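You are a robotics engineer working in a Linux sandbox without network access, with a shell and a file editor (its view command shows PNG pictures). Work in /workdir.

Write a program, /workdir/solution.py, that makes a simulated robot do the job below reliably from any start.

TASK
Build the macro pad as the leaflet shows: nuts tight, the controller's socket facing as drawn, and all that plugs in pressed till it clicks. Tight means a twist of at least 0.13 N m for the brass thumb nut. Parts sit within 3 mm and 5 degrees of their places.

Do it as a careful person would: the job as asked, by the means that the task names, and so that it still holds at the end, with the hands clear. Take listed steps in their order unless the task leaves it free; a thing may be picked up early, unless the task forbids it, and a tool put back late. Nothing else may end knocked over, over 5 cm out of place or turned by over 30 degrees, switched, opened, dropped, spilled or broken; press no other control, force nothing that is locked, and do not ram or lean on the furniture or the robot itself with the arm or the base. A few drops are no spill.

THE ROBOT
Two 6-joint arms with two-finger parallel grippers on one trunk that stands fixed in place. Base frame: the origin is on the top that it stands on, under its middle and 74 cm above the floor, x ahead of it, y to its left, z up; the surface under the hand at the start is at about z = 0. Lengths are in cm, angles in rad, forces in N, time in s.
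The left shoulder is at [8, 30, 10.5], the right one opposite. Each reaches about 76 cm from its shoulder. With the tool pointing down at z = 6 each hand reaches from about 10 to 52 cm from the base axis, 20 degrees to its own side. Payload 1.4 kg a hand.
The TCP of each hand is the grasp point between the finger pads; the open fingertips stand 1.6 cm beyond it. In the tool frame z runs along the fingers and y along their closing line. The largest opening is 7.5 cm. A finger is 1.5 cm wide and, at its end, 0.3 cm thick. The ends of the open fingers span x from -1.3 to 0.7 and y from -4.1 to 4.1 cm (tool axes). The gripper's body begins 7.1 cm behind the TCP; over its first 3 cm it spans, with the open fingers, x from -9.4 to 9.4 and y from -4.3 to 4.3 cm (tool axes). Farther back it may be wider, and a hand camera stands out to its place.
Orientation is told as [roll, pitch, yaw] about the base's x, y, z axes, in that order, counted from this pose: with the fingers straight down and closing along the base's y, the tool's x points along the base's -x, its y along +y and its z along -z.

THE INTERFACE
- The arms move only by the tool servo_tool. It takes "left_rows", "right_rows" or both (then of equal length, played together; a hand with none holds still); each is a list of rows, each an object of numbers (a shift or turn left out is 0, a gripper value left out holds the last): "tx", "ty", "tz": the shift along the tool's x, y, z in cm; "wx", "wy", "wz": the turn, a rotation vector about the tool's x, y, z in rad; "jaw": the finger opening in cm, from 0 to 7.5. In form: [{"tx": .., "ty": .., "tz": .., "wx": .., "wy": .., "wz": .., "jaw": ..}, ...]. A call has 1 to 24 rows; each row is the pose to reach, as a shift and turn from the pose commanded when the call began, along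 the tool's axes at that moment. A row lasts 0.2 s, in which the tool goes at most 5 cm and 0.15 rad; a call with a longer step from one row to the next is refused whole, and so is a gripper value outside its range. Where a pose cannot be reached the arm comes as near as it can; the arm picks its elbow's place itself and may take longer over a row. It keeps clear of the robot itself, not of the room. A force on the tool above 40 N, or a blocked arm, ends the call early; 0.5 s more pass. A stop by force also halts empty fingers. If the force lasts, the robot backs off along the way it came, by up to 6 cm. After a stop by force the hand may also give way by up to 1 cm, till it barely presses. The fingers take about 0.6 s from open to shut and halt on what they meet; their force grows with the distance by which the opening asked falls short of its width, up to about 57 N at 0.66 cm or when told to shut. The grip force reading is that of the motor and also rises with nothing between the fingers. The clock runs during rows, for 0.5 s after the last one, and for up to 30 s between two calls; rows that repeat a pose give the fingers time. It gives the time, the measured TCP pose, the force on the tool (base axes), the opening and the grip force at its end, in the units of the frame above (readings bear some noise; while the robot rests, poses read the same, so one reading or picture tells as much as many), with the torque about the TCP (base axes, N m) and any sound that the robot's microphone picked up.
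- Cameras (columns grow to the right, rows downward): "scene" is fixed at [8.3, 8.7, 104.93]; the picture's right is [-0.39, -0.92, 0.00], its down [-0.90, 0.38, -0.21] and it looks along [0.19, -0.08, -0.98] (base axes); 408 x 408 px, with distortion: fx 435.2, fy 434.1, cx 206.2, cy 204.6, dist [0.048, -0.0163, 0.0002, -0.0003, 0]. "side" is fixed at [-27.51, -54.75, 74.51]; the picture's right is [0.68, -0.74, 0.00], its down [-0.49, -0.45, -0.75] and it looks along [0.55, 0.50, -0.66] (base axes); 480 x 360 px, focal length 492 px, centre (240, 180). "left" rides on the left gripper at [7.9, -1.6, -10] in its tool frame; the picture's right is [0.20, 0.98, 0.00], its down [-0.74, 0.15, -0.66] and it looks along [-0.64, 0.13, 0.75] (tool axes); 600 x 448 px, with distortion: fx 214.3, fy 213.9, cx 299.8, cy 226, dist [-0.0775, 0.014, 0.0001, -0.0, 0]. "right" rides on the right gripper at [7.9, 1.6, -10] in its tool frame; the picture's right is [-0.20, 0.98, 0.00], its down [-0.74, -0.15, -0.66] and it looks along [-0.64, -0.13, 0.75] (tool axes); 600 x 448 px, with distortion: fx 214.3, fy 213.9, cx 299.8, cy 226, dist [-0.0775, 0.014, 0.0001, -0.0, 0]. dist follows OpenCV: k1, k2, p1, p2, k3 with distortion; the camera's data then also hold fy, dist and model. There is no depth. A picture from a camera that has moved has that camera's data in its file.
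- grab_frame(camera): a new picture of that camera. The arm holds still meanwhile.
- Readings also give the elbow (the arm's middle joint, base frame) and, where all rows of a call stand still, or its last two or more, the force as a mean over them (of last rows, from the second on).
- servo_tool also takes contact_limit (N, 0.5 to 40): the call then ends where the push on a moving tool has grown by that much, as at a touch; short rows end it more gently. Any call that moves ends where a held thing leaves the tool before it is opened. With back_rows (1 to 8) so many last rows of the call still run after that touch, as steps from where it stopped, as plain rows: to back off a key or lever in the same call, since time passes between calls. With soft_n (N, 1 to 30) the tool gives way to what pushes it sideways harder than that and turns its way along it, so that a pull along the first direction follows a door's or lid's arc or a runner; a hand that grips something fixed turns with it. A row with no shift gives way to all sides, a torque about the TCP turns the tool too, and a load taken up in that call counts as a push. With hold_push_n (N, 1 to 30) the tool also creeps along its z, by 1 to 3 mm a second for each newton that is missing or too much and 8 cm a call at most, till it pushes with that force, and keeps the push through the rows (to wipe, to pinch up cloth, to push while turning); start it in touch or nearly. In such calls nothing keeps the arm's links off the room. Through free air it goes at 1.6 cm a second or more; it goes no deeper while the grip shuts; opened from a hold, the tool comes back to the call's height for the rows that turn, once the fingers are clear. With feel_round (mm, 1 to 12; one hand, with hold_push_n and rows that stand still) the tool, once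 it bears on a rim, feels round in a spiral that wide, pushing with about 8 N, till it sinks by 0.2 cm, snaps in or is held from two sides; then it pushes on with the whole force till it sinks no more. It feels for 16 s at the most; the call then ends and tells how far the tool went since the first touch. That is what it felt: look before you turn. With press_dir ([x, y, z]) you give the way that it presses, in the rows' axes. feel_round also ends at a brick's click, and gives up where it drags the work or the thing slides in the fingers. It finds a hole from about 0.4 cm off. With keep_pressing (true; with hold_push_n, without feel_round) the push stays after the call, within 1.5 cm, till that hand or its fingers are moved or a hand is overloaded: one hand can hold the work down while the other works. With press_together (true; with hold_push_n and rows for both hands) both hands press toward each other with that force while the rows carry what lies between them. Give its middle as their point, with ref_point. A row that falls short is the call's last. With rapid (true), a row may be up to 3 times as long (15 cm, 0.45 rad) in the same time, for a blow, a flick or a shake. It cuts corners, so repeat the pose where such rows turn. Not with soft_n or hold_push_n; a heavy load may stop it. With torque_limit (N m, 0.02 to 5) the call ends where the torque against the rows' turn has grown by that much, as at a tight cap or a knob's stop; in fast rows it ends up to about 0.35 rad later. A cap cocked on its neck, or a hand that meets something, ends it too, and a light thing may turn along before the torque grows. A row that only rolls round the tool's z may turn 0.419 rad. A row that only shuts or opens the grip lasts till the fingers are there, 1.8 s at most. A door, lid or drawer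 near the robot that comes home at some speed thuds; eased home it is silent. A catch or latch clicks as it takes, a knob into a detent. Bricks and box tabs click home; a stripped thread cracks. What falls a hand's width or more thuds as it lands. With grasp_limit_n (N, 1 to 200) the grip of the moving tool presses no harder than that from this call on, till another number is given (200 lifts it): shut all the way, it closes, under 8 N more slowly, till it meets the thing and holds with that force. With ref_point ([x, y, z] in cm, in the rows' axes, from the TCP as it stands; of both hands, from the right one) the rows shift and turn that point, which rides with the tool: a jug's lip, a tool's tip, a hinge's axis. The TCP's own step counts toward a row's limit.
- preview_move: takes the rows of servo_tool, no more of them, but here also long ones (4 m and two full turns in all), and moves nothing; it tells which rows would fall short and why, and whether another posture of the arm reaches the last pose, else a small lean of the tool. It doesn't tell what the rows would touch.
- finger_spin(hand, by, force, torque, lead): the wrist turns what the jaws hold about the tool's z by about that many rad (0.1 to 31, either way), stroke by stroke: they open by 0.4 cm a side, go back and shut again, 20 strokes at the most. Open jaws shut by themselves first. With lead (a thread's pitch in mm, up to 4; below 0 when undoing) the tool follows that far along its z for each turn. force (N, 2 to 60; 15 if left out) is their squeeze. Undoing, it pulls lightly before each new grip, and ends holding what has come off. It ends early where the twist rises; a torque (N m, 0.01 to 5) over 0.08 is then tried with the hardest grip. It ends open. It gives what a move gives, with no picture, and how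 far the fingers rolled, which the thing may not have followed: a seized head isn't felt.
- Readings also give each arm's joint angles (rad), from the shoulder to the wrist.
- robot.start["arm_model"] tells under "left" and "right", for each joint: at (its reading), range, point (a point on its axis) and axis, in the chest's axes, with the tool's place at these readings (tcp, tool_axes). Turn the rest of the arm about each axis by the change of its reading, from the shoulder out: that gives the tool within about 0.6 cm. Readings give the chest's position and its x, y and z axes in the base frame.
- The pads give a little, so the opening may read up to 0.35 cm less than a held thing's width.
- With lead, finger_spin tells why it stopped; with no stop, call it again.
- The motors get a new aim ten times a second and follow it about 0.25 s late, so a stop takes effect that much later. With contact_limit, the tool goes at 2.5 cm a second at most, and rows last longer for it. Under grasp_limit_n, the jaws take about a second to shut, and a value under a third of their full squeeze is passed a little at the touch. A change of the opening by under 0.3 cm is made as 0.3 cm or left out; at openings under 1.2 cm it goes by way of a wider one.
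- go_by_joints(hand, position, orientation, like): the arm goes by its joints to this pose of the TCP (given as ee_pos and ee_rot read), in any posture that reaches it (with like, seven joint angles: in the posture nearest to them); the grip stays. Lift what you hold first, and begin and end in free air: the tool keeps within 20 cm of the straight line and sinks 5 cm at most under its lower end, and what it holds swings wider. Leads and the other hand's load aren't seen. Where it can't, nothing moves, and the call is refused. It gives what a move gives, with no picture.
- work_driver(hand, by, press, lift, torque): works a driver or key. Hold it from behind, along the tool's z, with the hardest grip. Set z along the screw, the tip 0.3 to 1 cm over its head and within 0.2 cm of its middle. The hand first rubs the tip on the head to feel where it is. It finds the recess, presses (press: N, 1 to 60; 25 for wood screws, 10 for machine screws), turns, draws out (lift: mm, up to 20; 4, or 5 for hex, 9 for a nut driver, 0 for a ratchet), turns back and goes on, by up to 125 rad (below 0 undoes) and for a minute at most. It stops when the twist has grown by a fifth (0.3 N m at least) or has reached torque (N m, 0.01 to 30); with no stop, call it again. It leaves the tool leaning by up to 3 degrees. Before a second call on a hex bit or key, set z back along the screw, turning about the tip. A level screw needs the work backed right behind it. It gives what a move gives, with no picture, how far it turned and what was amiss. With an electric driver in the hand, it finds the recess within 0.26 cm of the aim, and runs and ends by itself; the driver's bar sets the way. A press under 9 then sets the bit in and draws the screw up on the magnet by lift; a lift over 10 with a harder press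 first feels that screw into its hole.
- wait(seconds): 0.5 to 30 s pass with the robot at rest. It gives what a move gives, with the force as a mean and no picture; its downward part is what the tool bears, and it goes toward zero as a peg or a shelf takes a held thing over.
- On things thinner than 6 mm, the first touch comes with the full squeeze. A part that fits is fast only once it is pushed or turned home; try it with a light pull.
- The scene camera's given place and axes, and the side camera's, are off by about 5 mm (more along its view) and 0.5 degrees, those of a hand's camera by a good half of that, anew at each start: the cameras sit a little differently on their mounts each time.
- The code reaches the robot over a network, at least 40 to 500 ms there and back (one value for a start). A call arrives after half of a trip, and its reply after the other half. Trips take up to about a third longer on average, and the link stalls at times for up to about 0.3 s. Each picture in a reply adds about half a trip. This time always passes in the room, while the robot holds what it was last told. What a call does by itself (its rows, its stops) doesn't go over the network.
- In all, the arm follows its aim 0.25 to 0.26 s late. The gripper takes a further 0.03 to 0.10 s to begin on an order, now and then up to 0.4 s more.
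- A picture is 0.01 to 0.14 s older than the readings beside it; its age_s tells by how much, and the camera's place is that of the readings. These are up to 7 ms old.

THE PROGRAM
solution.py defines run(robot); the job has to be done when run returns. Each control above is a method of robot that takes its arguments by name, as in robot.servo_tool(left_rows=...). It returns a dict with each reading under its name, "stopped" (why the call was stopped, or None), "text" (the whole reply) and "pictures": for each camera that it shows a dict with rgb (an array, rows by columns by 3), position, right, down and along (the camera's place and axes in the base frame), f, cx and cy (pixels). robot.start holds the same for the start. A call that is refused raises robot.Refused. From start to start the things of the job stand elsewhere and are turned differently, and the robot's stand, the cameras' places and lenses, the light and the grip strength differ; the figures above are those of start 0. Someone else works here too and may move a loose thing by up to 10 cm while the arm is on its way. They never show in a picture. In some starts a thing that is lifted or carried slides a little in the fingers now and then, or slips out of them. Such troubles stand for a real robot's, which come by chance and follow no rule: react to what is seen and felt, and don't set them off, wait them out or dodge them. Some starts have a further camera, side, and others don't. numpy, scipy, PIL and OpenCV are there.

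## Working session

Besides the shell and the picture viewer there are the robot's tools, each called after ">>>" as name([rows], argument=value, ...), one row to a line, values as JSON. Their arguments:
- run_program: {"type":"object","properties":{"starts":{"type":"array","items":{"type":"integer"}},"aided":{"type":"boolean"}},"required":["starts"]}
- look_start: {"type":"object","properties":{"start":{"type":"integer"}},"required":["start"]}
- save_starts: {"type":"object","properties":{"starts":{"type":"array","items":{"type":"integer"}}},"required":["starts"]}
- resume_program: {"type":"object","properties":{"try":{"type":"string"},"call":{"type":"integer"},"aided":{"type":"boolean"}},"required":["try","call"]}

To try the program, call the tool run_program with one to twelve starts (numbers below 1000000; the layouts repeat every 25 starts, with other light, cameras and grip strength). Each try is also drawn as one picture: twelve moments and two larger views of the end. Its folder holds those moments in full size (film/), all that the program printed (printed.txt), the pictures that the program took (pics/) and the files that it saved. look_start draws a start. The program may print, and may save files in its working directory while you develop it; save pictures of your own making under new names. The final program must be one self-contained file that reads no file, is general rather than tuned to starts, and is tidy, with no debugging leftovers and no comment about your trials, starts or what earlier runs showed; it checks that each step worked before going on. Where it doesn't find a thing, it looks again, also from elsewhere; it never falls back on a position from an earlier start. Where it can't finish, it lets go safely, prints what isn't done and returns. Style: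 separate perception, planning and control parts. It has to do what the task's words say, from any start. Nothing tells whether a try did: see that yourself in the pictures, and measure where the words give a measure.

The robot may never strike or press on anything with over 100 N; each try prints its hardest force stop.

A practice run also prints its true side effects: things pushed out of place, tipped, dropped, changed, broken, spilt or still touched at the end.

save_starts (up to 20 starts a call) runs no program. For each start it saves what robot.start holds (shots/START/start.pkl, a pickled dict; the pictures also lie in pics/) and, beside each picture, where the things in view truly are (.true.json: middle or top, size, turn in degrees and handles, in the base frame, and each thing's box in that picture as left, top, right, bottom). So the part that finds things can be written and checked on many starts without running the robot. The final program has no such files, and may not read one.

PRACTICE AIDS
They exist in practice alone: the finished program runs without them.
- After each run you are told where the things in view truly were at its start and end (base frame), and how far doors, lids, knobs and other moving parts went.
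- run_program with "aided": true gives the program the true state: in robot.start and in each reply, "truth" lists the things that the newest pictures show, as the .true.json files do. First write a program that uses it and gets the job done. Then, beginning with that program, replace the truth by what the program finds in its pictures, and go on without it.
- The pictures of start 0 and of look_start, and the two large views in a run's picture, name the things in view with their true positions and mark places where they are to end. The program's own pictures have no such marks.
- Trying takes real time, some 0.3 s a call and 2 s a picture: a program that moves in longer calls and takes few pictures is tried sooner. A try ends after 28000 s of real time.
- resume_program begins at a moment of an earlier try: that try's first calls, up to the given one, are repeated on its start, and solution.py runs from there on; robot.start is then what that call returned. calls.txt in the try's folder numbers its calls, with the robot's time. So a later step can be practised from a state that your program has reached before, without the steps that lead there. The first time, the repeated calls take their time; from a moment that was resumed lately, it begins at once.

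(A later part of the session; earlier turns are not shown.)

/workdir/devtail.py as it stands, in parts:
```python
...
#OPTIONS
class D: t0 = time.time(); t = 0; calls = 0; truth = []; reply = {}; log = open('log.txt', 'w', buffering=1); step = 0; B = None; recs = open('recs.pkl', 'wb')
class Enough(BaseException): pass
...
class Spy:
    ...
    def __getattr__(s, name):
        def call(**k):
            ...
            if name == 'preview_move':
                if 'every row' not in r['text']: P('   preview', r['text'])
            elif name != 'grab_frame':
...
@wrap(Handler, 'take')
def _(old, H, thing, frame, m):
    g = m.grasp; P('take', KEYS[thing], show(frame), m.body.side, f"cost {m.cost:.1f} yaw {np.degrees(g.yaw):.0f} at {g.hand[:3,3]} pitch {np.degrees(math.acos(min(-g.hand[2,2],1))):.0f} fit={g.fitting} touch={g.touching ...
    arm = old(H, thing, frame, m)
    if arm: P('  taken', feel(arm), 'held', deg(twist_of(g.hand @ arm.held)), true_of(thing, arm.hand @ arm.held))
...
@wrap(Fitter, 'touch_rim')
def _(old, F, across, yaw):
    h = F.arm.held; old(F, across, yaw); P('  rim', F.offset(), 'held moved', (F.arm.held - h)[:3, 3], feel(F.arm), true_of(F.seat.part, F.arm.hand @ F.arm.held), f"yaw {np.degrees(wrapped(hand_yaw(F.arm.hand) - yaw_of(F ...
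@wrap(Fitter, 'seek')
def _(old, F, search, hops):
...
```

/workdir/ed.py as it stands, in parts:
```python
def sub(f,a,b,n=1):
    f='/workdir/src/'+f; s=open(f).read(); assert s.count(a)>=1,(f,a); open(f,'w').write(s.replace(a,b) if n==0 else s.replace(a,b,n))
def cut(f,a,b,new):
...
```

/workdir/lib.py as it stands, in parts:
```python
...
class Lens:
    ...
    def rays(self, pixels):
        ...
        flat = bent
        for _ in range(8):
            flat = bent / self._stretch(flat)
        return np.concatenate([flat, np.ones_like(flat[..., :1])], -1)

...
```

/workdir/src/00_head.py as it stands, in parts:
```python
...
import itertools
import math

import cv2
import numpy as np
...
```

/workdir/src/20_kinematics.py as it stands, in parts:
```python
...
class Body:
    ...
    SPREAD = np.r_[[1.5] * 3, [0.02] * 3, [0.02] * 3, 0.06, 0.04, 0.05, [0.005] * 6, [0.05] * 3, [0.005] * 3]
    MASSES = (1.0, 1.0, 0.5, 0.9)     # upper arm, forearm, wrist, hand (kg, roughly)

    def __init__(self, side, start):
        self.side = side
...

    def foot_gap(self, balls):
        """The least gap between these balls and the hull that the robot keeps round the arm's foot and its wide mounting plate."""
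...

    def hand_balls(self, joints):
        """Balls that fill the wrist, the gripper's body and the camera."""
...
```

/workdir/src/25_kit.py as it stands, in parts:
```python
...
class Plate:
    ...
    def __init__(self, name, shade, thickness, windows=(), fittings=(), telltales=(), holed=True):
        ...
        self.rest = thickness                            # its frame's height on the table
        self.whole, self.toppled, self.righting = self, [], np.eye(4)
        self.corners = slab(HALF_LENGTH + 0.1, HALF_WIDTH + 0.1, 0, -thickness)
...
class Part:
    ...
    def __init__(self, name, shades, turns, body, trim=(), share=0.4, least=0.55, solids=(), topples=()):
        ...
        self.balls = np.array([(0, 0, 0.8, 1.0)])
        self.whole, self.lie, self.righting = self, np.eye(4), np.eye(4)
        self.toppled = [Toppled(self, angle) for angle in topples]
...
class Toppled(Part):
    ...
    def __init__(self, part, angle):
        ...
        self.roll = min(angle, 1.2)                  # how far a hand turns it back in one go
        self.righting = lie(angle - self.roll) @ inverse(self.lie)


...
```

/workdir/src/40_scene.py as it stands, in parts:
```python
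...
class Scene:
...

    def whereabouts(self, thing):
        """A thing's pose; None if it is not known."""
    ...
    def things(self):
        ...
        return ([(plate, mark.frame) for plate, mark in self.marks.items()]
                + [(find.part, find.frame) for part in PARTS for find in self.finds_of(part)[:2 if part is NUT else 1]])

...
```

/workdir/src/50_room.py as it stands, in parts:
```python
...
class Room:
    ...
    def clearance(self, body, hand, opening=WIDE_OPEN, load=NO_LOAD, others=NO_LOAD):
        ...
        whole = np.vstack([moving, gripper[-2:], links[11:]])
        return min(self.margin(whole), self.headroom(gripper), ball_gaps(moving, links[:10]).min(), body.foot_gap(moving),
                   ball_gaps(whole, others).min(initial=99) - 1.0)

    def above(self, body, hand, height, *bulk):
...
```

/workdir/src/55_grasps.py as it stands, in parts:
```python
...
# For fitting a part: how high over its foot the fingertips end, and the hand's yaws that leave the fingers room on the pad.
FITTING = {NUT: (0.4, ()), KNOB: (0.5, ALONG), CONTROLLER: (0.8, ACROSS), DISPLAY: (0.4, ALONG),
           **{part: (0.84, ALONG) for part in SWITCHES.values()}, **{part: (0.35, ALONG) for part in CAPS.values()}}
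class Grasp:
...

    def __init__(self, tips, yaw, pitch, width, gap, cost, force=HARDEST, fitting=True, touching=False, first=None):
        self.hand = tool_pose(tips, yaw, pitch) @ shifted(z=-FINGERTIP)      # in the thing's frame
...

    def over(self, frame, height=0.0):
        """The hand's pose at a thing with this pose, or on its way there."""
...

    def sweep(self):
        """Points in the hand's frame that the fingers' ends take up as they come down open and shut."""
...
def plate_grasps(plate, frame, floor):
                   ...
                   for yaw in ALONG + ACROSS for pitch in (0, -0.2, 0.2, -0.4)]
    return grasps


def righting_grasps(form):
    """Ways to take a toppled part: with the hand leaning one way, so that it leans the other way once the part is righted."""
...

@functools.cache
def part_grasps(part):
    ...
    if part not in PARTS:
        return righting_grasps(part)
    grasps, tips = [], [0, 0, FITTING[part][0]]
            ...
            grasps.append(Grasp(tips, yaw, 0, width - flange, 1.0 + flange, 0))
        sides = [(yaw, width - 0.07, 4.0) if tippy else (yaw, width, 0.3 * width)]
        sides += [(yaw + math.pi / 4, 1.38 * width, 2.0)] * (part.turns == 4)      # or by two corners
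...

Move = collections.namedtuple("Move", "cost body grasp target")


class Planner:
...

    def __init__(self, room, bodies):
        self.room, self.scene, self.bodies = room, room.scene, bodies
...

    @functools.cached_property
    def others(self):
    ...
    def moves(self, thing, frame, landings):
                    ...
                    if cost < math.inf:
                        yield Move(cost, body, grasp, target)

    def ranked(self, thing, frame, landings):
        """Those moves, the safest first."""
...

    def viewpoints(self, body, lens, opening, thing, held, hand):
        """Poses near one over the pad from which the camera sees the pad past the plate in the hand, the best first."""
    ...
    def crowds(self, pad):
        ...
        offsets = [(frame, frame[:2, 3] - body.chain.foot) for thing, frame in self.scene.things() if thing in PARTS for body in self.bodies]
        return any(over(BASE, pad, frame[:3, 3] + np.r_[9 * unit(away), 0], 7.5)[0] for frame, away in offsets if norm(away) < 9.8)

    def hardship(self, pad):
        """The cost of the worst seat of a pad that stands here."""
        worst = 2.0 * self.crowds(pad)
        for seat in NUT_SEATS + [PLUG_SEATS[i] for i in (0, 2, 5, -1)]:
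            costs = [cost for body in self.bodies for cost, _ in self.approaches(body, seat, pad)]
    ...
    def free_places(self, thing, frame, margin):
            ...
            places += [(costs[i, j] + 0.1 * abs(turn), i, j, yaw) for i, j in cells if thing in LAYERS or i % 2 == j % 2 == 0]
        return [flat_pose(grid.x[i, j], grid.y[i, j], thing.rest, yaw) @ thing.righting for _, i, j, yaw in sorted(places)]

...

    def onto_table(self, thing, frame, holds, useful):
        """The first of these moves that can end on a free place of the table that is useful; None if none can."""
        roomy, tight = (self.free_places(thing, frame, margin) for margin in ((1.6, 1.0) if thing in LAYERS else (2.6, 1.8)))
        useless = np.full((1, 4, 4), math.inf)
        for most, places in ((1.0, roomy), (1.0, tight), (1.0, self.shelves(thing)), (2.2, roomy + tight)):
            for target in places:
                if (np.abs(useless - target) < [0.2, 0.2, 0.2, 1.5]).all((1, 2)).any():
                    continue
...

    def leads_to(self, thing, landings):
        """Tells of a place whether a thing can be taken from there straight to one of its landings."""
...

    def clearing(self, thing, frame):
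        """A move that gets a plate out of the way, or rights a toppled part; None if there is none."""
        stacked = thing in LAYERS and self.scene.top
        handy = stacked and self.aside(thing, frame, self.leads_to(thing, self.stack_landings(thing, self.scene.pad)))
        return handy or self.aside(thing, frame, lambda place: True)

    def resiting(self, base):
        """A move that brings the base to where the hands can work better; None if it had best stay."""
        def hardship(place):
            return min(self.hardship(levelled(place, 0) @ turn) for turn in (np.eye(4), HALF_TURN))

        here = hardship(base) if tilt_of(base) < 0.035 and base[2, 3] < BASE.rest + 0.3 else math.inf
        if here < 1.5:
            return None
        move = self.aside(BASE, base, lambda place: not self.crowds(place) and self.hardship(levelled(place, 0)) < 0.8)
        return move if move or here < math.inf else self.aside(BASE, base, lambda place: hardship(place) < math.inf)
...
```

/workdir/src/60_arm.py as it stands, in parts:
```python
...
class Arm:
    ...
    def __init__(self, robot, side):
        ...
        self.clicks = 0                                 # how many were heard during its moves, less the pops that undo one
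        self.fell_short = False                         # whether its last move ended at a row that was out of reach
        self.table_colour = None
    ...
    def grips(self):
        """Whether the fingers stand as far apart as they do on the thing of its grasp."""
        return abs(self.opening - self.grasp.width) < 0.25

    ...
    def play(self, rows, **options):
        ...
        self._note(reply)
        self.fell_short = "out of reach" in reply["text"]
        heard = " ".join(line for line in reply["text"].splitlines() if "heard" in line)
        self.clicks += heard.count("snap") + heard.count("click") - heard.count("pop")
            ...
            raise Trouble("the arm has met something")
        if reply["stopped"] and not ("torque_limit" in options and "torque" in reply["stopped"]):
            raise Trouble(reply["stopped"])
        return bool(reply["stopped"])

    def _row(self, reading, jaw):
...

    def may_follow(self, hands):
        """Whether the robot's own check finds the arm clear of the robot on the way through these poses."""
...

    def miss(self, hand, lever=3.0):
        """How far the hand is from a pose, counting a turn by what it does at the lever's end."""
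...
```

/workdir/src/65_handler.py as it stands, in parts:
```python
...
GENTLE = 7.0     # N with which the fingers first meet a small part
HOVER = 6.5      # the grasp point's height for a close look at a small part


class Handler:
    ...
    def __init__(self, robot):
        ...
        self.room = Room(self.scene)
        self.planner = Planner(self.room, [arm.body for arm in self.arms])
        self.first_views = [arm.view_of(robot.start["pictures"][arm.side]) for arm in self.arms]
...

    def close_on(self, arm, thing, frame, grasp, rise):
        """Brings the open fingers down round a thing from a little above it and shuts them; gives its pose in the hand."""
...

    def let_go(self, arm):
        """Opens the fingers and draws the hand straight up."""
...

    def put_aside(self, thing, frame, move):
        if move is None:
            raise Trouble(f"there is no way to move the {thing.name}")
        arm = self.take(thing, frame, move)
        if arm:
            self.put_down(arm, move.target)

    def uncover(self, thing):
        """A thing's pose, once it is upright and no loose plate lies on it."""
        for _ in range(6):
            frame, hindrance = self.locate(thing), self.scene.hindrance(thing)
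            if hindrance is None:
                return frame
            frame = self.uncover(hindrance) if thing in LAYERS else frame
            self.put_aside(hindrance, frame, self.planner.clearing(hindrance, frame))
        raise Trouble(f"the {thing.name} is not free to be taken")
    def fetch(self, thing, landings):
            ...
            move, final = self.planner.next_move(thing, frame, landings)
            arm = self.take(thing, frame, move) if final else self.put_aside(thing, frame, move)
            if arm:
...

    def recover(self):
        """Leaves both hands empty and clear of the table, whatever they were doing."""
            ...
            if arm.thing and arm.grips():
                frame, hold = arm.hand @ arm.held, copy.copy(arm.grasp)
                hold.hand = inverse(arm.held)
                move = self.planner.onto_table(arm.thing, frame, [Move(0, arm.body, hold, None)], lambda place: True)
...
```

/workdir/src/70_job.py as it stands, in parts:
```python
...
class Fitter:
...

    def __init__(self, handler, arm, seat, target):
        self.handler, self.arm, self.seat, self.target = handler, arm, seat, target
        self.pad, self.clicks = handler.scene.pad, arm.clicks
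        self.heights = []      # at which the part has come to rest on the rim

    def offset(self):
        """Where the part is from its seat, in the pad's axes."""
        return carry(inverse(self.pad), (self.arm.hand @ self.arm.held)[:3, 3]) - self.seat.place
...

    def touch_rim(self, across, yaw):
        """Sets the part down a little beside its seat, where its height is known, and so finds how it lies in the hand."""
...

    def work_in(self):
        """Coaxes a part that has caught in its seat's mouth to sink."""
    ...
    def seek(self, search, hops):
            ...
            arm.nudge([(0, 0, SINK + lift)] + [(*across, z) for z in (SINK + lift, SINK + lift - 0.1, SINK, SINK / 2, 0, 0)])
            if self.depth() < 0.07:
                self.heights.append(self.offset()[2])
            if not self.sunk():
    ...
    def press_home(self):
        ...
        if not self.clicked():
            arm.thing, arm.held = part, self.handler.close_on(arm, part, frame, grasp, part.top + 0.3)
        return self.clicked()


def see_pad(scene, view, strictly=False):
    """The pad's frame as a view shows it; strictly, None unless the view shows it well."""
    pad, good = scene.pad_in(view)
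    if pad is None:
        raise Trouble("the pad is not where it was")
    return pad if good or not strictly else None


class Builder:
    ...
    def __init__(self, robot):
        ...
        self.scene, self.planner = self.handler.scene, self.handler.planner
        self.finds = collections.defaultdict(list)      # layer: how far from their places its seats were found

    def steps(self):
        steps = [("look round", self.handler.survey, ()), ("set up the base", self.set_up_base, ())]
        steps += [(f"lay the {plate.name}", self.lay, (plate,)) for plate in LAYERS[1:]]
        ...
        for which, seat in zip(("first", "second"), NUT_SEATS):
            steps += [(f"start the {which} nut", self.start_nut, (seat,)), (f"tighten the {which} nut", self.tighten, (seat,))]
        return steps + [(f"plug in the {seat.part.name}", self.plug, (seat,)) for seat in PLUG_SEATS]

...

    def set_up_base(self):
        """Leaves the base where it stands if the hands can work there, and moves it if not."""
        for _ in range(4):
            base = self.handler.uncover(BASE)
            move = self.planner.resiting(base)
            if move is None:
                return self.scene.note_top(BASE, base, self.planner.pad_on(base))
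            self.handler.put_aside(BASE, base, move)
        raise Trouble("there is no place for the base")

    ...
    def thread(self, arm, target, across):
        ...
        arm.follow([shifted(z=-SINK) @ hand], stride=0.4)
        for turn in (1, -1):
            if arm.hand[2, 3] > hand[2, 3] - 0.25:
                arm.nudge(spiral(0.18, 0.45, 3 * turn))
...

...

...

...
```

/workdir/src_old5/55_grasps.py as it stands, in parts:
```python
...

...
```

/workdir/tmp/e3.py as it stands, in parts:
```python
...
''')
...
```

```bash
cd /workdir; cat src/00_head.py; cat > tmp/e1.py <<'EOF'
import sys; sys.path.insert(0,'/workdir')
from ed import *
sub('00_head.py','import math\n','import math\nimport re\n')
# --- foot hull out
cut('20_kinematics.py','    def foot_gap(','    def hand_balls(','''    def foot_gap(self, points):
        """How far these points are from the plate on which the arm is mounted."""
        return np.linalg.norm(np.maximum(np.abs(points[..., :2] - self.chain.foot) - self.FOOT_PLATE, 0), axis=-1)

''')
sub('20_kinematics.py','''(kg, roughly)
''','''(kg, roughly)
    FOOT_PLATE = (3.6, 10.0)          # half sizes
''')
sub('50_room.py','''.min(), body.foot_gap(moving),
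                   ball_gaps(whole, others)''','''.min(),
                   ball_gaps(whole, others)''')
# --- kit
sub('25_kit.py','self.whole, self.toppled, self.righting = self, [], np.eye(4)','self.whole, self.toppled = self, []')
sub('25_kit.py','self.whole, self.lie, self.righting = self, np.eye(4), np.eye(4)','self.whole, self.lie = self, np.eye(4)')
sub('25_kit.py','''        self.righting = lie(angle - self.roll) @ inverse(self.lie)
''','''        self.righting = lie(angle - self.roll) @ inverse(self.lie)      # what that does to this frame
''')
# --- grasps
sub('55_grasps.py','DISPLAY: (0.4, ALONG)','DISPLAY: (0.42, ALONG)')
cut('55_grasps.py','    def __init__(self, tips, yaw','    def over(','''    def __init__(self, tips, yaw, pitch, width, gap, cost, force=HARDEST, fitting=True, touching=False, first=None, play=0.0):
        self.hand = tool_pose(tips, yaw, pitch) @ shifted(z=-FINGERTIP)      # in the thing's frame
        self.yaw, self.cost, self.force = yaw, cost + 3 * abs(pitch), force
        self.width, self.opening = width, width + gap
        self.play = play              # how much narrower the thing gets if it turns between the fingers
        self.fitting = fitting        # whether the thing can be built in as it is held
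        self.touching = touching      # whether the fingertips are set on something before they shut
        self.first = first or self    # a wider grasp that first squares the thing up between the fingers
        self.way = self.hand[:3, 2] / self.hand[2, 2]      # along which the hand comes and goes, for each cm of height
        self.righting = None          # how a toppled thing is turned before it is put down

    def put(self, place):
        """The pose in which the thing is put down at a place."""
        return place if self.righting is None else place @ self.righting

''')
cut('55_grasps.py','def righting_grasps(','@functools.cache','''def toppled_grasps(form):
    """Ways to take a toppled part.  To right it, the hand leans one way as it takes it and the other way as it puts it down."""
    body = next(carry(form.lie, solid) for solid, paint in form.solids if paint == OWN)
    middle, (length, width) = (body.min(0) + body.max(0)) / 2, 2 * form.half_sizes - 0.12
    sides = [(yaw, [middle[0], 0], width, 0.0) for yaw in ALONG] + [(yaw, [0, 0], length, 0.6) for yaw in ACROSS if form.whole is not DISPLAY]
    grasps = [Grasp([*spot, 0.3 + 0.55 * abs(pitch)], yaw, pitch, span, 1.1, 2 * play, fitting=False, play=play)
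              for yaw, spot, span, play in sides for pitch in PITCHES]
    for yaw, extra in itertools.product(ALONG, (0, 0.12, -0.12, 0.25, -0.25)):
        lean = form.roll / 2 + extra
        tips = middle - 0.2 * np.array([math.sin(lean), 0, math.cos(lean)])
        tips[2] = max(tips[2], 0.15 + 0.6 * math.sin(lean))
        grasps.append(Grasp(tips, yaw, lean * math.cos(yaw), width, 1.1, 6 * abs(extra) - 3 * lean, fitting=False))
        grasps[-1].righting = form.righting
    return grasps


''')
sub('55_grasps.py','return righting_grasps(part)','return toppled_grasps(part)')
cut('55_grasps.py','        sides = [(yaw, width - 0.07, 4.0)','    return grasps','''        sides = [(yaw, width - 0.07, 4.0, 0) if tippy else (yaw, width, 0.3 * width, 0)]
        if part.turns == 4:                            # or askew, even by two corners
            sides += [(yaw + skew, share * width, 1.0 + abs(skew), (share - 1) * width)
                      for skew, share in ((0.35, 1.25), (-0.35, 1.25), (math.pi / 4, 1.38))]
        grasps += [Grasp([0, 0, 0.3 + 0.55 * abs(pitch)], turn, pitch, span, 1.1, cost, fitting=False, play=play)
                   for turn, span, cost, play in sides for pitch in PITCHES]
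''')
sub('60_arm.py','return abs(self.opening - self.grasp.width) < 0.25','return -0.25 - self.grasp.play < self.opening - self.grasp.width < 0.25')
# --- planner
sub('55_grasps.py','''Move = collections.namedtuple("Move", "cost body grasp target")
''','''CRAMPED = 11.0      # from an arm's foot, within which a hand may have to lean out to take something

Move = collections.namedtuple("Move", "cost body grasp target")


def any_landing(body, grasp):
    return [(0.0, None)]


def upright_landing(body, grasp):
    return [(0.0, None)] * (grasp.righting is not None)


def anywhere(place):
    return True
''')
cut('55_grasps.py','    def __init__(self, room, bodies):','    @functools.cached_property','''    def __init__(self, room, bodies, permits):
        self.room, self.scene, self.bodies = room, room.scene, bodies
        self.permits = permits      # asks the robot whether it lets a hand get to a grasp on a thing at some pose
        self.tried = []             # poses in which a hand has gone for something
        self.barred = []            # arms' bodies, each with a pose that its hand has no way to
        self.shunned = []           # poses in which a hand could not put something down

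    def foot_distance(self, frame):
        return min(norm(frame[:2, 3] - body.chain.foot) for body in self.bodies)

''')
cut('55_grasps.py','    def ranked(','    def viewpoints(','''    def allowed(self, move, frame):
        """Whether a move's grasp is not barred; close to the robot, the robot is asked."""
        hand = move.grasp.over(frame)
        if any(body is move.body and norm(twist_of(inverse(old) @ hand) * [1, 1, 1, 8, 8, 8]) < 0.7 for body, old in self.barred):
            return False
        if min(self.foot_distance(hand), norm(hand[:2, 3])) < 17 and not self.permits(move.body, move.grasp, frame):
            self.barred.append((move.body, hand))
            return False
        return True

    def ranked(self, thing, frame, landings, each=1):
        """The safest of those moves that are allowed, so many for each arm at most, the very safest first."""
        moves, best = list(self.moves(thing, frame, landings)), []
        if moves:
            costs = self.obstruction(thing, frame, [move.grasp.first for move in moves])
            costs += [self.repetition(frame @ move.grasp.hand) for move in moves]
            moves = sorted((move._replace(cost=move.cost + cost) for move, cost in zip(moves, costs)), key=lambda move: move.cost)
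        for move in moves:
            if best and (each == 1 or move.cost > best[0].cost + 2.5):
                break
            if sum(other.body is move.body for other in best) < each and self.allowed(move, frame):
                best.append(move)
        return best

''')
sub('55_grasps.py','for frame, away in offsets if norm(away) < 9.8)','for frame, away in offsets if norm(away) < CRAMPED - 1.2)')
sub('55_grasps.py','''        """The cost of the worst seat of a pad that stands here."""
        worst = 2.0 * self.crowds(pad)
''','''        """The cost of the worst of the work on a pad that stands here."""
        worst = 2.0 * (self.crowds(pad) or min(body.foot_gap(carry(pad, BASE.points)).min() for body in self.bodies) < 5.5)
''')
sub('55_grasps.py','thing.rest, yaw) @ thing.righting for','thing.rest, yaw) for')
cut('55_grasps.py','''            for target in places:
''','    def leads_to(','''            for place in places:
                if (np.abs(useless - place) < [0.2, 0.2, 0.2, 1.5]).all((1, 2)).any():
                    continue
                for move in holds:
                    hand, load = move.grasp.put(place) @ move.grasp.hand, carry_balls(inverse(move.grasp.hand), thing.balls)
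                    if all(distance(hand, old) > 5 for old in self.shunned) and self.strain(move.body, hand, move.grasp.opening, load) < most:
                        if useful(place):
                            return move._replace(target=move.grasp.put(place))
                        useless = np.vstack([useless, [place]])
                        break
        return None

    def aside(self, thing, frame, useful, landings=any_landing):
        """A move that puts a thing on a free place of the table that is useful; None if there is none."""
        holds = self.ranked(thing, frame, landings, 2)
        return self.onto_table(thing, frame, holds, useful) if holds else None

''')
cut('55_grasps.py','    def clearing(','    def resiting(','''    def clearing(self, thing, frame):
        """A move that gets a plate out of the way, or a toppled part nearer to standing upright; None if there is none."""
        if thing not in LAYERS:
            return self.aside(thing, frame, anywhere, upright_landing) or self.aside(thing, frame, self.leads_to(thing, upright_landing))
        handy = self.scene.top and self.aside(thing, frame, self.leads_to(thing, self.stack_landings(thing, self.scene.pad)))
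        return handy or self.aside(thing, frame, anywhere)

    def outward(self, part, frame):
        """A move that takes a small part away from an arm's foot; None if there is none."""
        return self.aside(part, frame, lambda place: self.foot_distance(place) > CRAMPED + 6)

''')
sub('55_grasps.py','lambda place: not self.crowds(place) and self.hardship(levelled(place, 0)) < 0.8)','lambda place: self.hardship(levelled(place, 0)) < 0.8)')
sub('55_grasps.py','''.min() for body in self.bodies) < 5.5)
        for seat in NUT_SEATS + [PLUG_SEATS[i] for i in (0, 2, 5, -1)]:
            costs = [cost for body in self.bodies for cost, _ in self.approaches(body, seat, pad)]
            worst = max(worst, min(costs, default=math.inf))
            if worst == math.inf:
                break
        return worst''','''.min() for body in self.bodies) < 5.5)
        for seat in NUT_SEATS + [PLUG_SEATS[i] for i in (0, 2, 5, -1)]:
            if worst < enough:
                costs = [cost for body in self.bodies for cost, _ in self.approaches(body, seat, pad)]
                worst = max(worst, min(costs, default=math.inf))
        return worst''')
sub('55_grasps.py','''    def hardship(self, pad):
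        """The cost of the worst of the work on a pad that stands here."""''','''    def hardship(self, pad, enough=math.inf):
        """The cost of the worst of the work on a pad that stands here, or of the first that costs enough."""''')
sub('55_grasps.py','self.hardship(levelled(place, 0)) < 0.8)','self.hardship(levelled(place, 0), 0.8) < 0.8)')
# --- arm
sub('60_arm.py','''        self.fell_short = "out of reach" in reply["text"]
''','''        released = "left the tool" in (reply["stopped"] or "") and not self.thing
        self.fell_short = "out of reach" in reply["text"] or released
''')
sub('60_arm.py','''        if reply["stopped"] and not ("torque_limit" in options and "torque" in reply["stopped"]):
            raise Trouble(reply["stopped"])
        return bool(reply["stopped"])
''','''        limited = "torque_limit" in options and "torque" in (reply["stopped"] or "")
        if reply["stopped"] and not limited and not released:
            raise Trouble(reply["stopped"])
        return limited
''')
sub('60_arm.py','# whether its last move ended at a row that was out of reach','# whether its last move ended before its last row')
cut('60_arm.py','    def may_follow(','    def miss(','''    def may_follow(self, hands, way=()):
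        """Whether the robot's own check lets the hand follow these poses, once it has come along a way."""
        way = way[::-math.ceil(len(way) / 16) or 1][::-1]
        rows = [self._row(self.body.reading_for(hand), None) for hand in [*way, *hands]]
        try:
            text = self.robot.preview_move(**{self.side + "_rows": rows})["text"]
        except self.robot.Refused:
            return False
        short = re.search(r"fall short: [^(]*?(\\d+) \\(", text)
        return not (short and int(short[1]) > len(way) and "robot's body" in text)

''')
# --- handler
sub('65_handler.py','Planner(self.room, [arm.body for arm in self.arms])','Planner(self.room, [arm.body for arm in self.arms], self.permits)')
sub('65_handler.py','''HOVER = 6.5      # the grasp point's height for a close look at a small part
''','''HOVER = 6.5      # the grasp point's height for a close look at a small part
DROOP = 0.003    # how far a hand sinks as its fingers shut, for each cm of its reach
''')
cut('65_handler.py','    def close_on(','    def let_go(','''    def way_to(self, arm, grasp, frame):
        """The way to where a hand looks at a thing before it takes it; None if none is clear."""
        self.park(arm.other)
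        opening = grasp.first.opening
        hover = self.room.above(arm.body, grasp.over(frame, 3.5), CRUISE if opening > 5 or frame[2, 3] > 0.1 else HOVER, opening)
        return route(self.room, arm.body, arm.hand, hover, max(arm.opening, opening), others=arm.other.balls())

    def permits(self, body, grasp, frame):
        """Whether a hand has a way to a grasp on a thing at this pose that the robot's own check lets pass."""
        arm = self.arm_with(body)
        way = self.way_to(arm, grasp, frame)
        return way is not None and arm.may_follow(grasp.descent(frame), way)

    def inspect(self, arm, thing, frame):
        """A thing's pose as the hand over it sees it, or None.  Glare may hide a part, so it is then viewed from round about."""
        seen, hover = self.scene.confirm(thing, frame, self.look(arm)), arm.hand
        for shift in disc(4.0, 0)[::8]:
            if seen is not None or thing in LAYERS or any(distance(find.frame, frame) < 11 for find in self.scene.finds_of(thing.whole)):
                break
            if self.room.clearance(arm.body, shifted(*shift) @ hover, arm.opening) > 1.0:
                arm.follow([shifted(*shift) @ hover])
                seen = self.scene.confirm(thing, frame, self.look(arm))
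                arm.follow([hover])
        return seen

    def shut(self, arm, thing):
        if thing not in LAYERS:
            arm.set_jaw(0, grasp_limit_n=GENTLE)
        arm.set_jaw(0, grasp_limit_n=arm.grasp.force)

    def correct_depth(self, arm, part, height):
        """Grips a part anew till the hand has the height that leaves the fingers room at its seat."""
        for _ in range(3):
            if part in SWITCHES.values() and arm.opening > arm.grasp.width + 0.06:      # they are on its flange
                height = max(height, arm.hand[2, 3] + 0.17)
            if abs(height - arm.hand[2, 3]) < 0.12 and arm.grips():
                break
            rise = height - arm.hand[2, 3]
            arm.set_jaw(arm.grasp.opening)
            arm.nudge([(0, 0, rise)])
            self.shut(arm, part)

    def close_on(self, arm, thing, frame, grasp, rise):
        """Brings the open fingers down round a thing from a little above it and shuts them; gives its pose in the hand."""
        hand, near = grasp.over(frame), grasp.over(frame, rise)
        arm.follow([near], stride=2.0)
        arm.settle(near, 0.1)
        if arm.miss(near) > 0.5:
            raise Trouble(f"the hand does not get to the {thing.name}")
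        if abs(arm.opening - grasp.opening) > 0.3:
            arm.set_jaw(grasp.opening)
        arm.grasp, exact = grasp, thing in PARTS and grasp.fitting and grasp.force == HARDEST and not grasp.touching
        aim = shifted(z=exact * DROOP * norm(hand[:2, 3] - arm.body.chain.foot)) @ hand
        arm.follow([aim], stride=0.7)
        for allowed in (1.0, 0.45, 0.45):
            if arm.hand[2, 3] > aim[2, 3] + allowed:
                raise Trouble(f"something beside the {thing.name} is in the fingers' way")
            arm.settle(aim, 0.12 if grasp.touching else 0.09, tries=1)
        if grasp.touching:
            arm.press(2)
        self.shut(arm, thing)
        if exact and arm.opening > 0.2:
            self.correct_depth(arm, thing, hand[2, 3])
        if not arm.grips():
            raise Trouble(f"the fingers have missed the {thing.name}")
        held = inverse(grasp.hand)
        held[[0, 2], 3] = (inverse(arm.hand) @ frame)[[0, 2], 3]
        return held

    def take(self, thing, frame, move):
        """Takes a thing as a move says; gives the arm, or None if the thing is not as the move supposed."""
        arm, grasp = self.arm_with(move.body), move.grasp
        way, planned = self.way_to(arm, grasp, frame), grasp.over(frame)
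        self.planner.tried.append(planned)
        if way is not None:
            arm.follow(way, grasp.first.opening)
            frame = self.inspect(arm, thing, frame)
        if frame is None:
            return None
        if way is None or not arm.may_follow(grasp.descent(frame)):
            self.planner.barred += [(arm.body, planned), (arm.body, grasp.over(frame))]
            return None
        self.scene.unsteady.add(thing.whole)
        arm.grasp = grasp.first
        arm.follow(grasp.descent(frame)[:1], stride=2.5)
        held = self.close_on(arm, thing, frame, grasp.first, 1.4)
        if grasp.first is not grasp:
            frame = levelled(arm.hand @ held, frame[2, 3])
            arm.set_jaw(grasp.first.opening, grasp_limit_n=HARDEST)
            held = self.close_on(arm, thing, frame, grasp, 0.7)
        arm.thing, arm.held = thing, held
        self.scene.lose(thing, frame)
        arm.follow([shifted(*height * frame[:3, :3] @ grasp.way) @ arm.hand for height in (0.6, 1.6, 3.4)], stride=1.0)
        self.look(arm)
        return arm

''')
sub('55_grasps.py','''    def sweep(self):''','''    def descent(self, frame):
        return [self.first.over(frame, height) for height in (2.6, 1.4, 0)]

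    def sweep(self):''')
sub('65_handler.py','''        for _ in range(6):
            frame = self.uncover(thing)
            move, final''','''        for _ in range(8):
            frame = self.uncover(thing)
            move, final''')
sub('65_handler.py','lambda place: True)','anywhere)')
sub('65_handler.py','''    def recover(self):''','''    def bring_out(self, part):
        """Moves a small part away from an arm's foot if it lies close by one."""
        for _ in range(4):
            finds = [find for find in self.scene.sure_finds(part) if self.planner.foot_distance(find.frame) < CRAMPED]
            move = finds and self.planner.outward(finds[0].part, finds[0].frame)
            if not move:
                break
            self.put_aside(finds[0].part, finds[0].frame, move)
            self.locate(part)

    def recover(self):''')
sub('40_scene.py','''    def whereabouts(''','''    def sure_finds(self, part):
        """The likeliest of those, as many as the kit has of the part."""
        return self.finds_of(part)[:2 if part is NUT else 1]

    def whereabouts(''')
sub('40_scene.py','for find in self.finds_of(part)[:2 if part is NUT else 1]])','for find in self.sure_finds(part)])')
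# --- job
cut('70_job.py','    def __init__(self, handler, arm, seat, target):','    def offset(','''    def __init__(self, handler, arm, seat, target):
        self.handler, self.arm, self.seat, self.target = handler, arm, seat, target
        self.pad, self.clicks = handler.scene.pad, arm.clicks
        self.heights = []         # at which the part has come to rest on the rim
        self.screwed = False

''')
cut('70_job.py','    def touch_rim(','    def work_in(','''    def touch_rim(self, across, yaw, errors):
        """Sets the part down a little beside its seat, where its height is known, and so finds how it lies in the hand.

        The errors of height that were found like this before tell whether it is the rim that it stands on.
        False if it stands on something much higher.
        """
        arm, seat = self.arm, self.seat
        clear = PAD_TOP + 0.7 - seat.place[2]
        self.handler.travel(arm, self.hand_at(across, clear, yaw))
        self.pad = see_pad(self.handler.scene, self.handler.look(arm))
        arm.settle(self.hand_at(across, clear - 0.5, yaw), 0.12, 7.0)
        arm.follow([self.hand_at(across, seat.rim + 0.3, yaw)], stride=0.7)
        arm.press(TOUCH)
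        self.pad = see_pad(self.handler.scene, self.handler.look(arm))
        error, usual = self.offset()[2] - seat.rim, np.median(errors[-5:] or 0.08)
        errors.append(np.clip(error, -0.3, 0.3))
        ray = arm.held[:3, 3] - arm.body.camera_in_hand()[:3, 3]
        arm.held = shifted(*ray * (error if abs(error - usual) < 0.19 else usual) / ray[2]) @ arm.held
        self.heights = [seat.rim]
        return error < usual + 0.35

''')
sub('70_job.py','''            if self.depth() < 0.07:
                self.heights''','''            if -0.3 < self.depth() < 0.07:
                self.heights''')
sub('70_job.py','''            arm.thing, arm.held = part, self.handler.close_on(arm, part, frame, grasp, part.top + 0.3)
        return self.clicked()
''','''            arm.thing, arm.held = part, self.handler.close_on(arm, part, frame, grasp, part.top + 0.3)
        return self.clicked()

    def screw_on(self):
        """Gives a nut its first turn, and lets it go."""
        low, _ = self.handler.planner.stroke(self.arm.body, self.seat, self.pad)
        self.arm.press(TOUCH)
        self.arm.twirl(self.arm.hand[:3, 3], low, None, 0.14, hold_push_n=TOUCH)
        self.screwed = True
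        self.handler.let_go(self.arm)
        return True
''')
cut('70_job.py','    def insert(','    def reach_nut(','''    def insert(self, seat):
        """Brings a part into the mouth of its seat, and presses it home or starts it on its thread."""
        if seat in self.filled:
            return
        arm, target = self.handler.fetch(seat.part, self.planner.seat_landings(seat, self.pad()))
        fitter, finds = Fitter(self.handler, arm, seat, target), self.finds[seat.layer]
        middle, aside = np.sum(finds + [(0, 0)], 0) / (len(finds) + 1), 0.22 if seat.part is CONTROLLER else 0.35
        try:
            for side, yaw in ((1, 0.0), (-1, 0.035), (1, -0.035), (-1, 0.0)):
                if fitter.touch_rim(middle + [0, aside * side], yaw, self.errors[arm]) and fitter.seek(SeatSearch(middle), 14):
                    found = fitter.offset()[:2]
                    if fitter.screw_on() if seat.part is NUT else fitter.press_home():
                        return finds.append(found)
            raise Trouble(f"the {seat.part.name} does not go into its seat")
        finally:
            if fitter.clicked() or fitter.screwed:
                self.filled.add(seat)
                arm.thing = None

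''')
sub('70_job.py','self.start_nut, (seat,))','self.insert, (seat,))')
sub('70_job.py','self.plug, (seat,))','self.insert, (seat,))')
sub('70_job.py','''# layer: how far from their places its seats were found
''','''# layer: how far from their places its seats were found
        self.errors = collections.defaultdict(list)     # arm: how far off the heights of the parts in its hand were
        self.filled = set()                             # seats
''')
sub('70_job.py','''        steps = [("look round", self.handler.survey, ()), (''','''        steps = [("look round", self.look_round, ()), (''')
sub('70_job.py','''    def set_up_base(self):''','''    def look_round(self):
        self.handler.survey()

    def set_up_base(self):''')
sub('70_job.py','''        """Leaves the base where it stands if the hands can work there, and moves it if not."""
''','''        """Leaves the base where it stands if the hands can work there, and moves it if not.

        Before that, with no pad in a leaning hand's way yet, the small parts are brought out of cramped places.
        """
        for part in PARTS:
            self.attempt(self.handler.bring_out, (part,))
        self.handler.recover()
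''')
sub('70_job.py','''    def look_round(self):
        self.handler.survey()

''','')
sub('70_job.py','self.look_round, ()','self.handler.survey, ()')
cut('70_job.py','        for turn in (1, -1):','    def lower(','''        for turn in (1, -1):
            if arm.hand[2, 3] > hand[2, 3] - 0.25:
                arm.nudge(spiral(0.18, 0.45, 3 * turn) + np.clip(hand - arm.hand, -0.3, 0.3)[:3, 3] * [0.7, 0.7, 0])
        if arm.hand[2, 3] < hand[2, 3] - 0.15:
            arm.nudge([(0, 0, -0.2), (0, 0, -0.4)])
            for _ in range(2):
                if self.is_threaded(arm):
                    return pad
                arm.nudge(spiral(0.2, 0.5, 3) + np.clip(hand - arm.hand, -0.3, 0.3)[:3, 3] * [0.7, 0.7, 0])
        lowest = carry(arm.hand @ arm.held, plate.corners)[:, 2].min()
        arm.follow([shifted(z=PAD_TOP + 1.0 - lowest) @ arm.hand], stride=1.0)
        return None

''')
EOF
python3 tmp/e1.py && ./build.sh; grep -n "^def over" -A10 src/*.py | cut -c1-170
```

```text
"""Builds the macro pad of the leaflet.  Lengths are in cm, angles in rad."""
import collections
import copy
import functools
import itertools
import math

import cv2
import numpy as np
from scipy.spatial.transform import Rotation

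src/32_plates.py:156:def over(thing, frame, points, margin):
src/32_plates.py-157-    """Which points lie over or under a thing, and how far above its frame's plane."""
src/32_plates.py-158-    local = carry(inverse(frame), points)
src/32_plates.py-159-    return (np.abs(local[..., :2]) < thing.half_sizes + margin).all(-1), local[..., 2]
src/32_plates.py-160-
src/32_plates.py-161-
src/32_plates.py-162-def plate_matches(views, plate, allowed, height, covers):
src/32_plates.py-163-    """Poses at about this height at which the views show a plate, perhaps partly under others; each with a score."""
src/32_plates.py-164-    def hidden(points):
src/32_plates.py-165-        return np.any([over(other, frame, points, 0.3)[0] for other, frame in covers] + [np.zeros(points.shape[:-1], bool)], 0)
src/32_plates.py-166-
```

```bash
cd /workdir; cat > tmp/e2.py <<'EOF'
import sys; sys.path.insert(0,'/workdir')
from ed import *
sub('55_grasps.py','"cost body grasp target")','"cost body grasp thing frame target")')
sub('55_grasps.py','yield Move(cost, body, grasp, target)','yield Move(cost, body, grasp, thing, frame, target)')
sub('55_grasps.py','''def allowed(self, move, frame):''','''def allowed(self, move):''')
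sub('55_grasps.py','''        hand = move.grasp.over(frame)
        if any(body is''','''        hand = move.grasp.over(move.frame)
        if any(body is''')
sub('55_grasps.py','not self.permits(move.body, move.grasp, frame)','not self.permits(move)')
sub('55_grasps.py','self.allowed(move, frame)','self.allowed(move)')
sub('55_grasps.py','# asks the robot whether it lets a hand get to a grasp on a thing at some pose',"# asks the robot whether it lets a hand get to a move's grasp")
sub('55_grasps.py','''    def onto_table(self, thing, frame, holds, useful):
        """The first of these moves that can end on a free place of the table that is useful; None if none can."""
''','''    def onto_table(self, holds, useful):
        """The first of these moves of a thing that can end on a free place of the table that is useful; None if none can."""
        thing, frame = holds[0].thing, holds[0].frame
''')
sub('55_grasps.py','self.onto_table(thing, frame, holds, useful) if','self.onto_table(holds, useful) if')
cut('65_handler.py','    def way_to(','    def inspect(','''    def way_to(self, move):
        """The way to where a hand looks at a thing before it takes it; None if none is clear."""
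        arm, opening = self.arm_with(move.body), move.grasp.first.opening
        self.park(arm.other)
        hover = self.room.above(arm.body, move.grasp.over(move.frame, 3.5), CRUISE if move.thing in LAYERS else HOVER, opening)
        return route(self.room, arm.body, arm.hand, hover, max(arm.opening, opening), others=arm.other.balls())

    def permits(self, move):
        """Whether a hand has a way to a move's grasp that the robot's own check lets pass."""
        way = self.way_to(move)
        return way is not None and self.arm_with(move.body).may_follow(move.grasp.descent(move.frame), way)

''')
sub('65_handler.py','''    def take(self, thing, frame, move):''','''    def take(self, move):''')
sub('65_handler.py','''        arm, grasp = self.arm_with(move.body), move.grasp
        way, planned = self.way_to(arm, grasp, frame), grasp.over(frame)''','''        arm, grasp, thing, frame = self.arm_with(move.body), move.grasp, move.thing, move.frame
        way, planned = self.way_to(move), grasp.over(frame)''')
sub('65_handler.py','def put_aside(self, thing, frame, move):','def put_aside(self, thing, move):')
sub('65_handler.py','''        arm = self.take(thing, frame, move)
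        if arm:
            self.put_down''','''        arm = self.take(move)
        if arm:
            self.put_down''')
sub('65_handler.py','self.put_aside(hindrance, frame, self','self.put_aside(hindrance, self')
sub('65_handler.py','self.take(thing, frame, move) if final else self.put_aside(thing, frame, move)','self.take(move) if final else self.put_aside(thing, move)')
sub('65_handler.py','self.put_aside(finds[0].part, finds[0].frame, move)','self.put_aside(part, move)')
sub('65_handler.py','''                frame, hold = arm.hand @ arm.held, copy.copy(arm.grasp)
''','''                hold = copy.copy(arm.grasp)
''')
sub('65_handler.py','self.planner.onto_table(arm.thing, frame, [Move(0, arm.body, hold, None)], anywhere)','self.planner.onto_table([Move(0, arm.body, hold, arm.thing, arm.hand @ arm.held, None)], anywhere)')
sub('70_job.py','put_aside(BASE, base, move)','put_aside(BASE, move)')
sub('65_handler.py','''                height = max(height, arm.hand[2, 3] + 0.17)
''','''                height = max(height, arm.hand[2, 3] + 0.17)
            elif arm.opening < arm.grasp.width - 0.25:                                  # they are above its body
                height = min(height, arm.hand[2, 3] - 0.2)
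''')
sub('65_handler.py','''            if abs(height - arm.hand[2, 3]) < 0.12 and arm.grips():
                break
            rise = height - arm.hand[2, 3]
''','''            rise = height - arm.hand[2, 3]
            if abs(rise) < 0.12:
                break
''')
cut('70_job.py','        error, usual = self.offset()','    def work_in(','''        error, usual = self.offset()[2] - seat.rim + self.lowered, np.median(errors[-7:])
        errors.append(error)
        lower = (error if abs(error - usual) < 0.19 else usual) - self.lowered
        ray = arm.held[:3, 3] - arm.body.camera_in_hand()[:3, 3]
        arm.held = shifted(*ray * lower / ray[2]) @ arm.held
        self.heights, self.lowered = [seat.rim], self.lowered + lower
        return error < usual + 0.35

''')
sub('70_job.py','''        self.screwed = False
''','''        self.lowered = 0.0        # how much lower in the hand it has turned out to be
        self.screwed = False
''')
sub('70_job.py','''            arm.thing, arm.held = part, self.handler.close_on(arm, part, frame, grasp, part.top + 0.3)
''','''            arm.thing, arm.held, self.lowered = part, self.handler.close_on(arm, part, frame, grasp, part.top + 0.3), 0.0
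''')
sub('70_job.py','''self.errors = collections.defaultdict(list)     # arm: how far off the heights of the parts in its hand were''','''self.errors = {arm: [0.08, 0.08] for arm in self.handler.arms}      # how far off the heights of the parts in its hand were''')
s=open('/workdir/devtail.py').read()
s=s.replace('''def _(old, H, thing, frame, m):
    g = m.grasp; P('take',''','''def _(old, H, m):
    thing, frame = m.thing, m.frame; g = m.grasp; P('take',''').replace('arm = old(H, thing, frame, m)','arm = old(H, m)')
s=s.replace('''def _(old, F, across, yaw):
    h = F.arm.held; old(F, across, yaw); P('  rim', F.offset(),''','''def _(old, F, across, yaw, errors):
    h = F.arm.held; r = old(F, across, yaw, errors); P('  rim', F.offset(),''').replace('''yaw_of(F.pad))):.0f}")
@wrap(Fitter, 'seek')''','''yaw_of(F.pad))):.0f}", r, f"err {errors[-1]:.2f}"); return r
@wrap(Handler, 'permits')
def _(old, H, m):
    D.quiet = True; r = old(H, m); D.quiet = False; g = m.grasp; P('  permits', r, m.body.side, f"cost {m.cost:.1f} yaw {np.degrees(g.yaw):.0f} lean {g.way[:2]}", '' if r else D.preview); return r
@wrap(Handler, 'shut')
def _(old, H, arm, thing):
    z = arm.hand[2, 3]; old(H, arm, thing)
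    if thing in PARTS: P(f'  shut w{arm.opening} tips {arm.hand[2, 3] - FINGERTIP:.2f} moved {arm.hand[2, 3] - z:.2f}')
@wrap(Fitter, 'seek')''')
s=s.replace('''                if 'every row' not in r['text']: P('   preview', r['text'])''','''                D.preview = r['text'][:150]
                if 'every row' not in r['text'] and not D.quiet: P('   preview', r['text'])''').replace("class D: t0","class D: quiet = False; preview = ''; t0")
open('/workdir/devtail.py','w').write(s)
EOF
python3 tmp/e2.py && ./build.sh && cat > tmp/t1.py <<'EOF'
import sys; sys.path.insert(0,'/workdir')
from ck import *
for s in (0,1,2,4,6,9,10,13,16,17,21,23):
    B=load(f'042_start{s}',1); P=B.planner; P.barred=[]; P.permits=lambda m: True; S=B.scene
    t=time.time(); out=[]
    for part in PARTS:
        for f in S.sure_finds(part):
            if P.foot_distance(f.frame)<CRAMPED:
                m=P.outward(f.part,f.frame); out.append(f"{part.name} {f.frame[:2,3].round(1)} -> "+(f"{m.body.side} {m.cost:.1f} {m.target[:2,3]}" if m else 'None'))
                if m: S.lose(part,f.frame); S.finds.append(Find(part,1.,m.target))
    b=S.whereabouts(BASE); m=P.resiting(b)
    print(s, out, 'base', show(b), '->', m and show(m.target), f"{time.time()-t:.1f}s")
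EOF
python3 tmp/t1.py
```

```text
0 [] base [16.73 -5.35  0.87] y5 t0.2 -> [21.   -8.    0.89] y-10 t0.0 2.6s
1 [] base [ 24.37 -38.11   0.86] y90 t0.2 -> None 0.2s
2 [] base [ 17.85 -14.34   0.88] y34 t0.0 -> [ 19.   -11.     0.89] y4 t0.0 0.7s
4 ['knob [ 11.6 -35.1] -> right 1.8 [ 18. -51.]', 'red keycap [ 10.3 -20.6] -> right 0.7 [ 16. -13.]'] base [ 24.21 -38.11   0.88] y90 t0.1 -> None 1.0s
6 [] base [ 24.54 -17.48   0.87] y87 t0.1 -> None 0.4s
9 ['red switch [ 11.7 -25.6] -> right 3.5 [ 16. -13.]', 'blue switch [ 13.5 -36.4] -> right 1.0 [ 26. -41.]'] base [ 23.91 -17.89   0.88] y90 t0.0 -> None 1.0s
10 ['blue switch [ 14.6 -29.3] -> right 2.9 [ 32. -22.]'] base [ 24.61 -29.73   0.87] y91 t0.1 -> None 0.5s
13 [] base [  9.33 -15.57   0.89] y12 t0.0 -> [ 17.   -13.     0.89] y-78 t0.0 1.2s
16 ['nut [ 13.3 -31.9] -> right 1.7 [ 30. -34.]'] base [ 25.23 -46.25   0.87] y103 t0.2 -> None 0.6s
17 [] base [ 26.52 -38.44   0.87] y82 t0.1 -> None 0.2s
21 ['red switch [ 15.5 -35.2] -> right 1.8 [ 32. -37.]', 'yellow switch [ 15.3 -26.4] -> right 1.7 [ 18. -17.]'] base [ 25.55 -19.47   0.84] y93 t0.1 -> None 0.9s
23 ['knob [ 13.  -29.1] -> right 2.7 [ 26. -21.]'] base [ 12.24 -16.88   0.88] y178 t0.0 -> [ 16.   -10.     0.89] y103 t0.0 3.7s
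```

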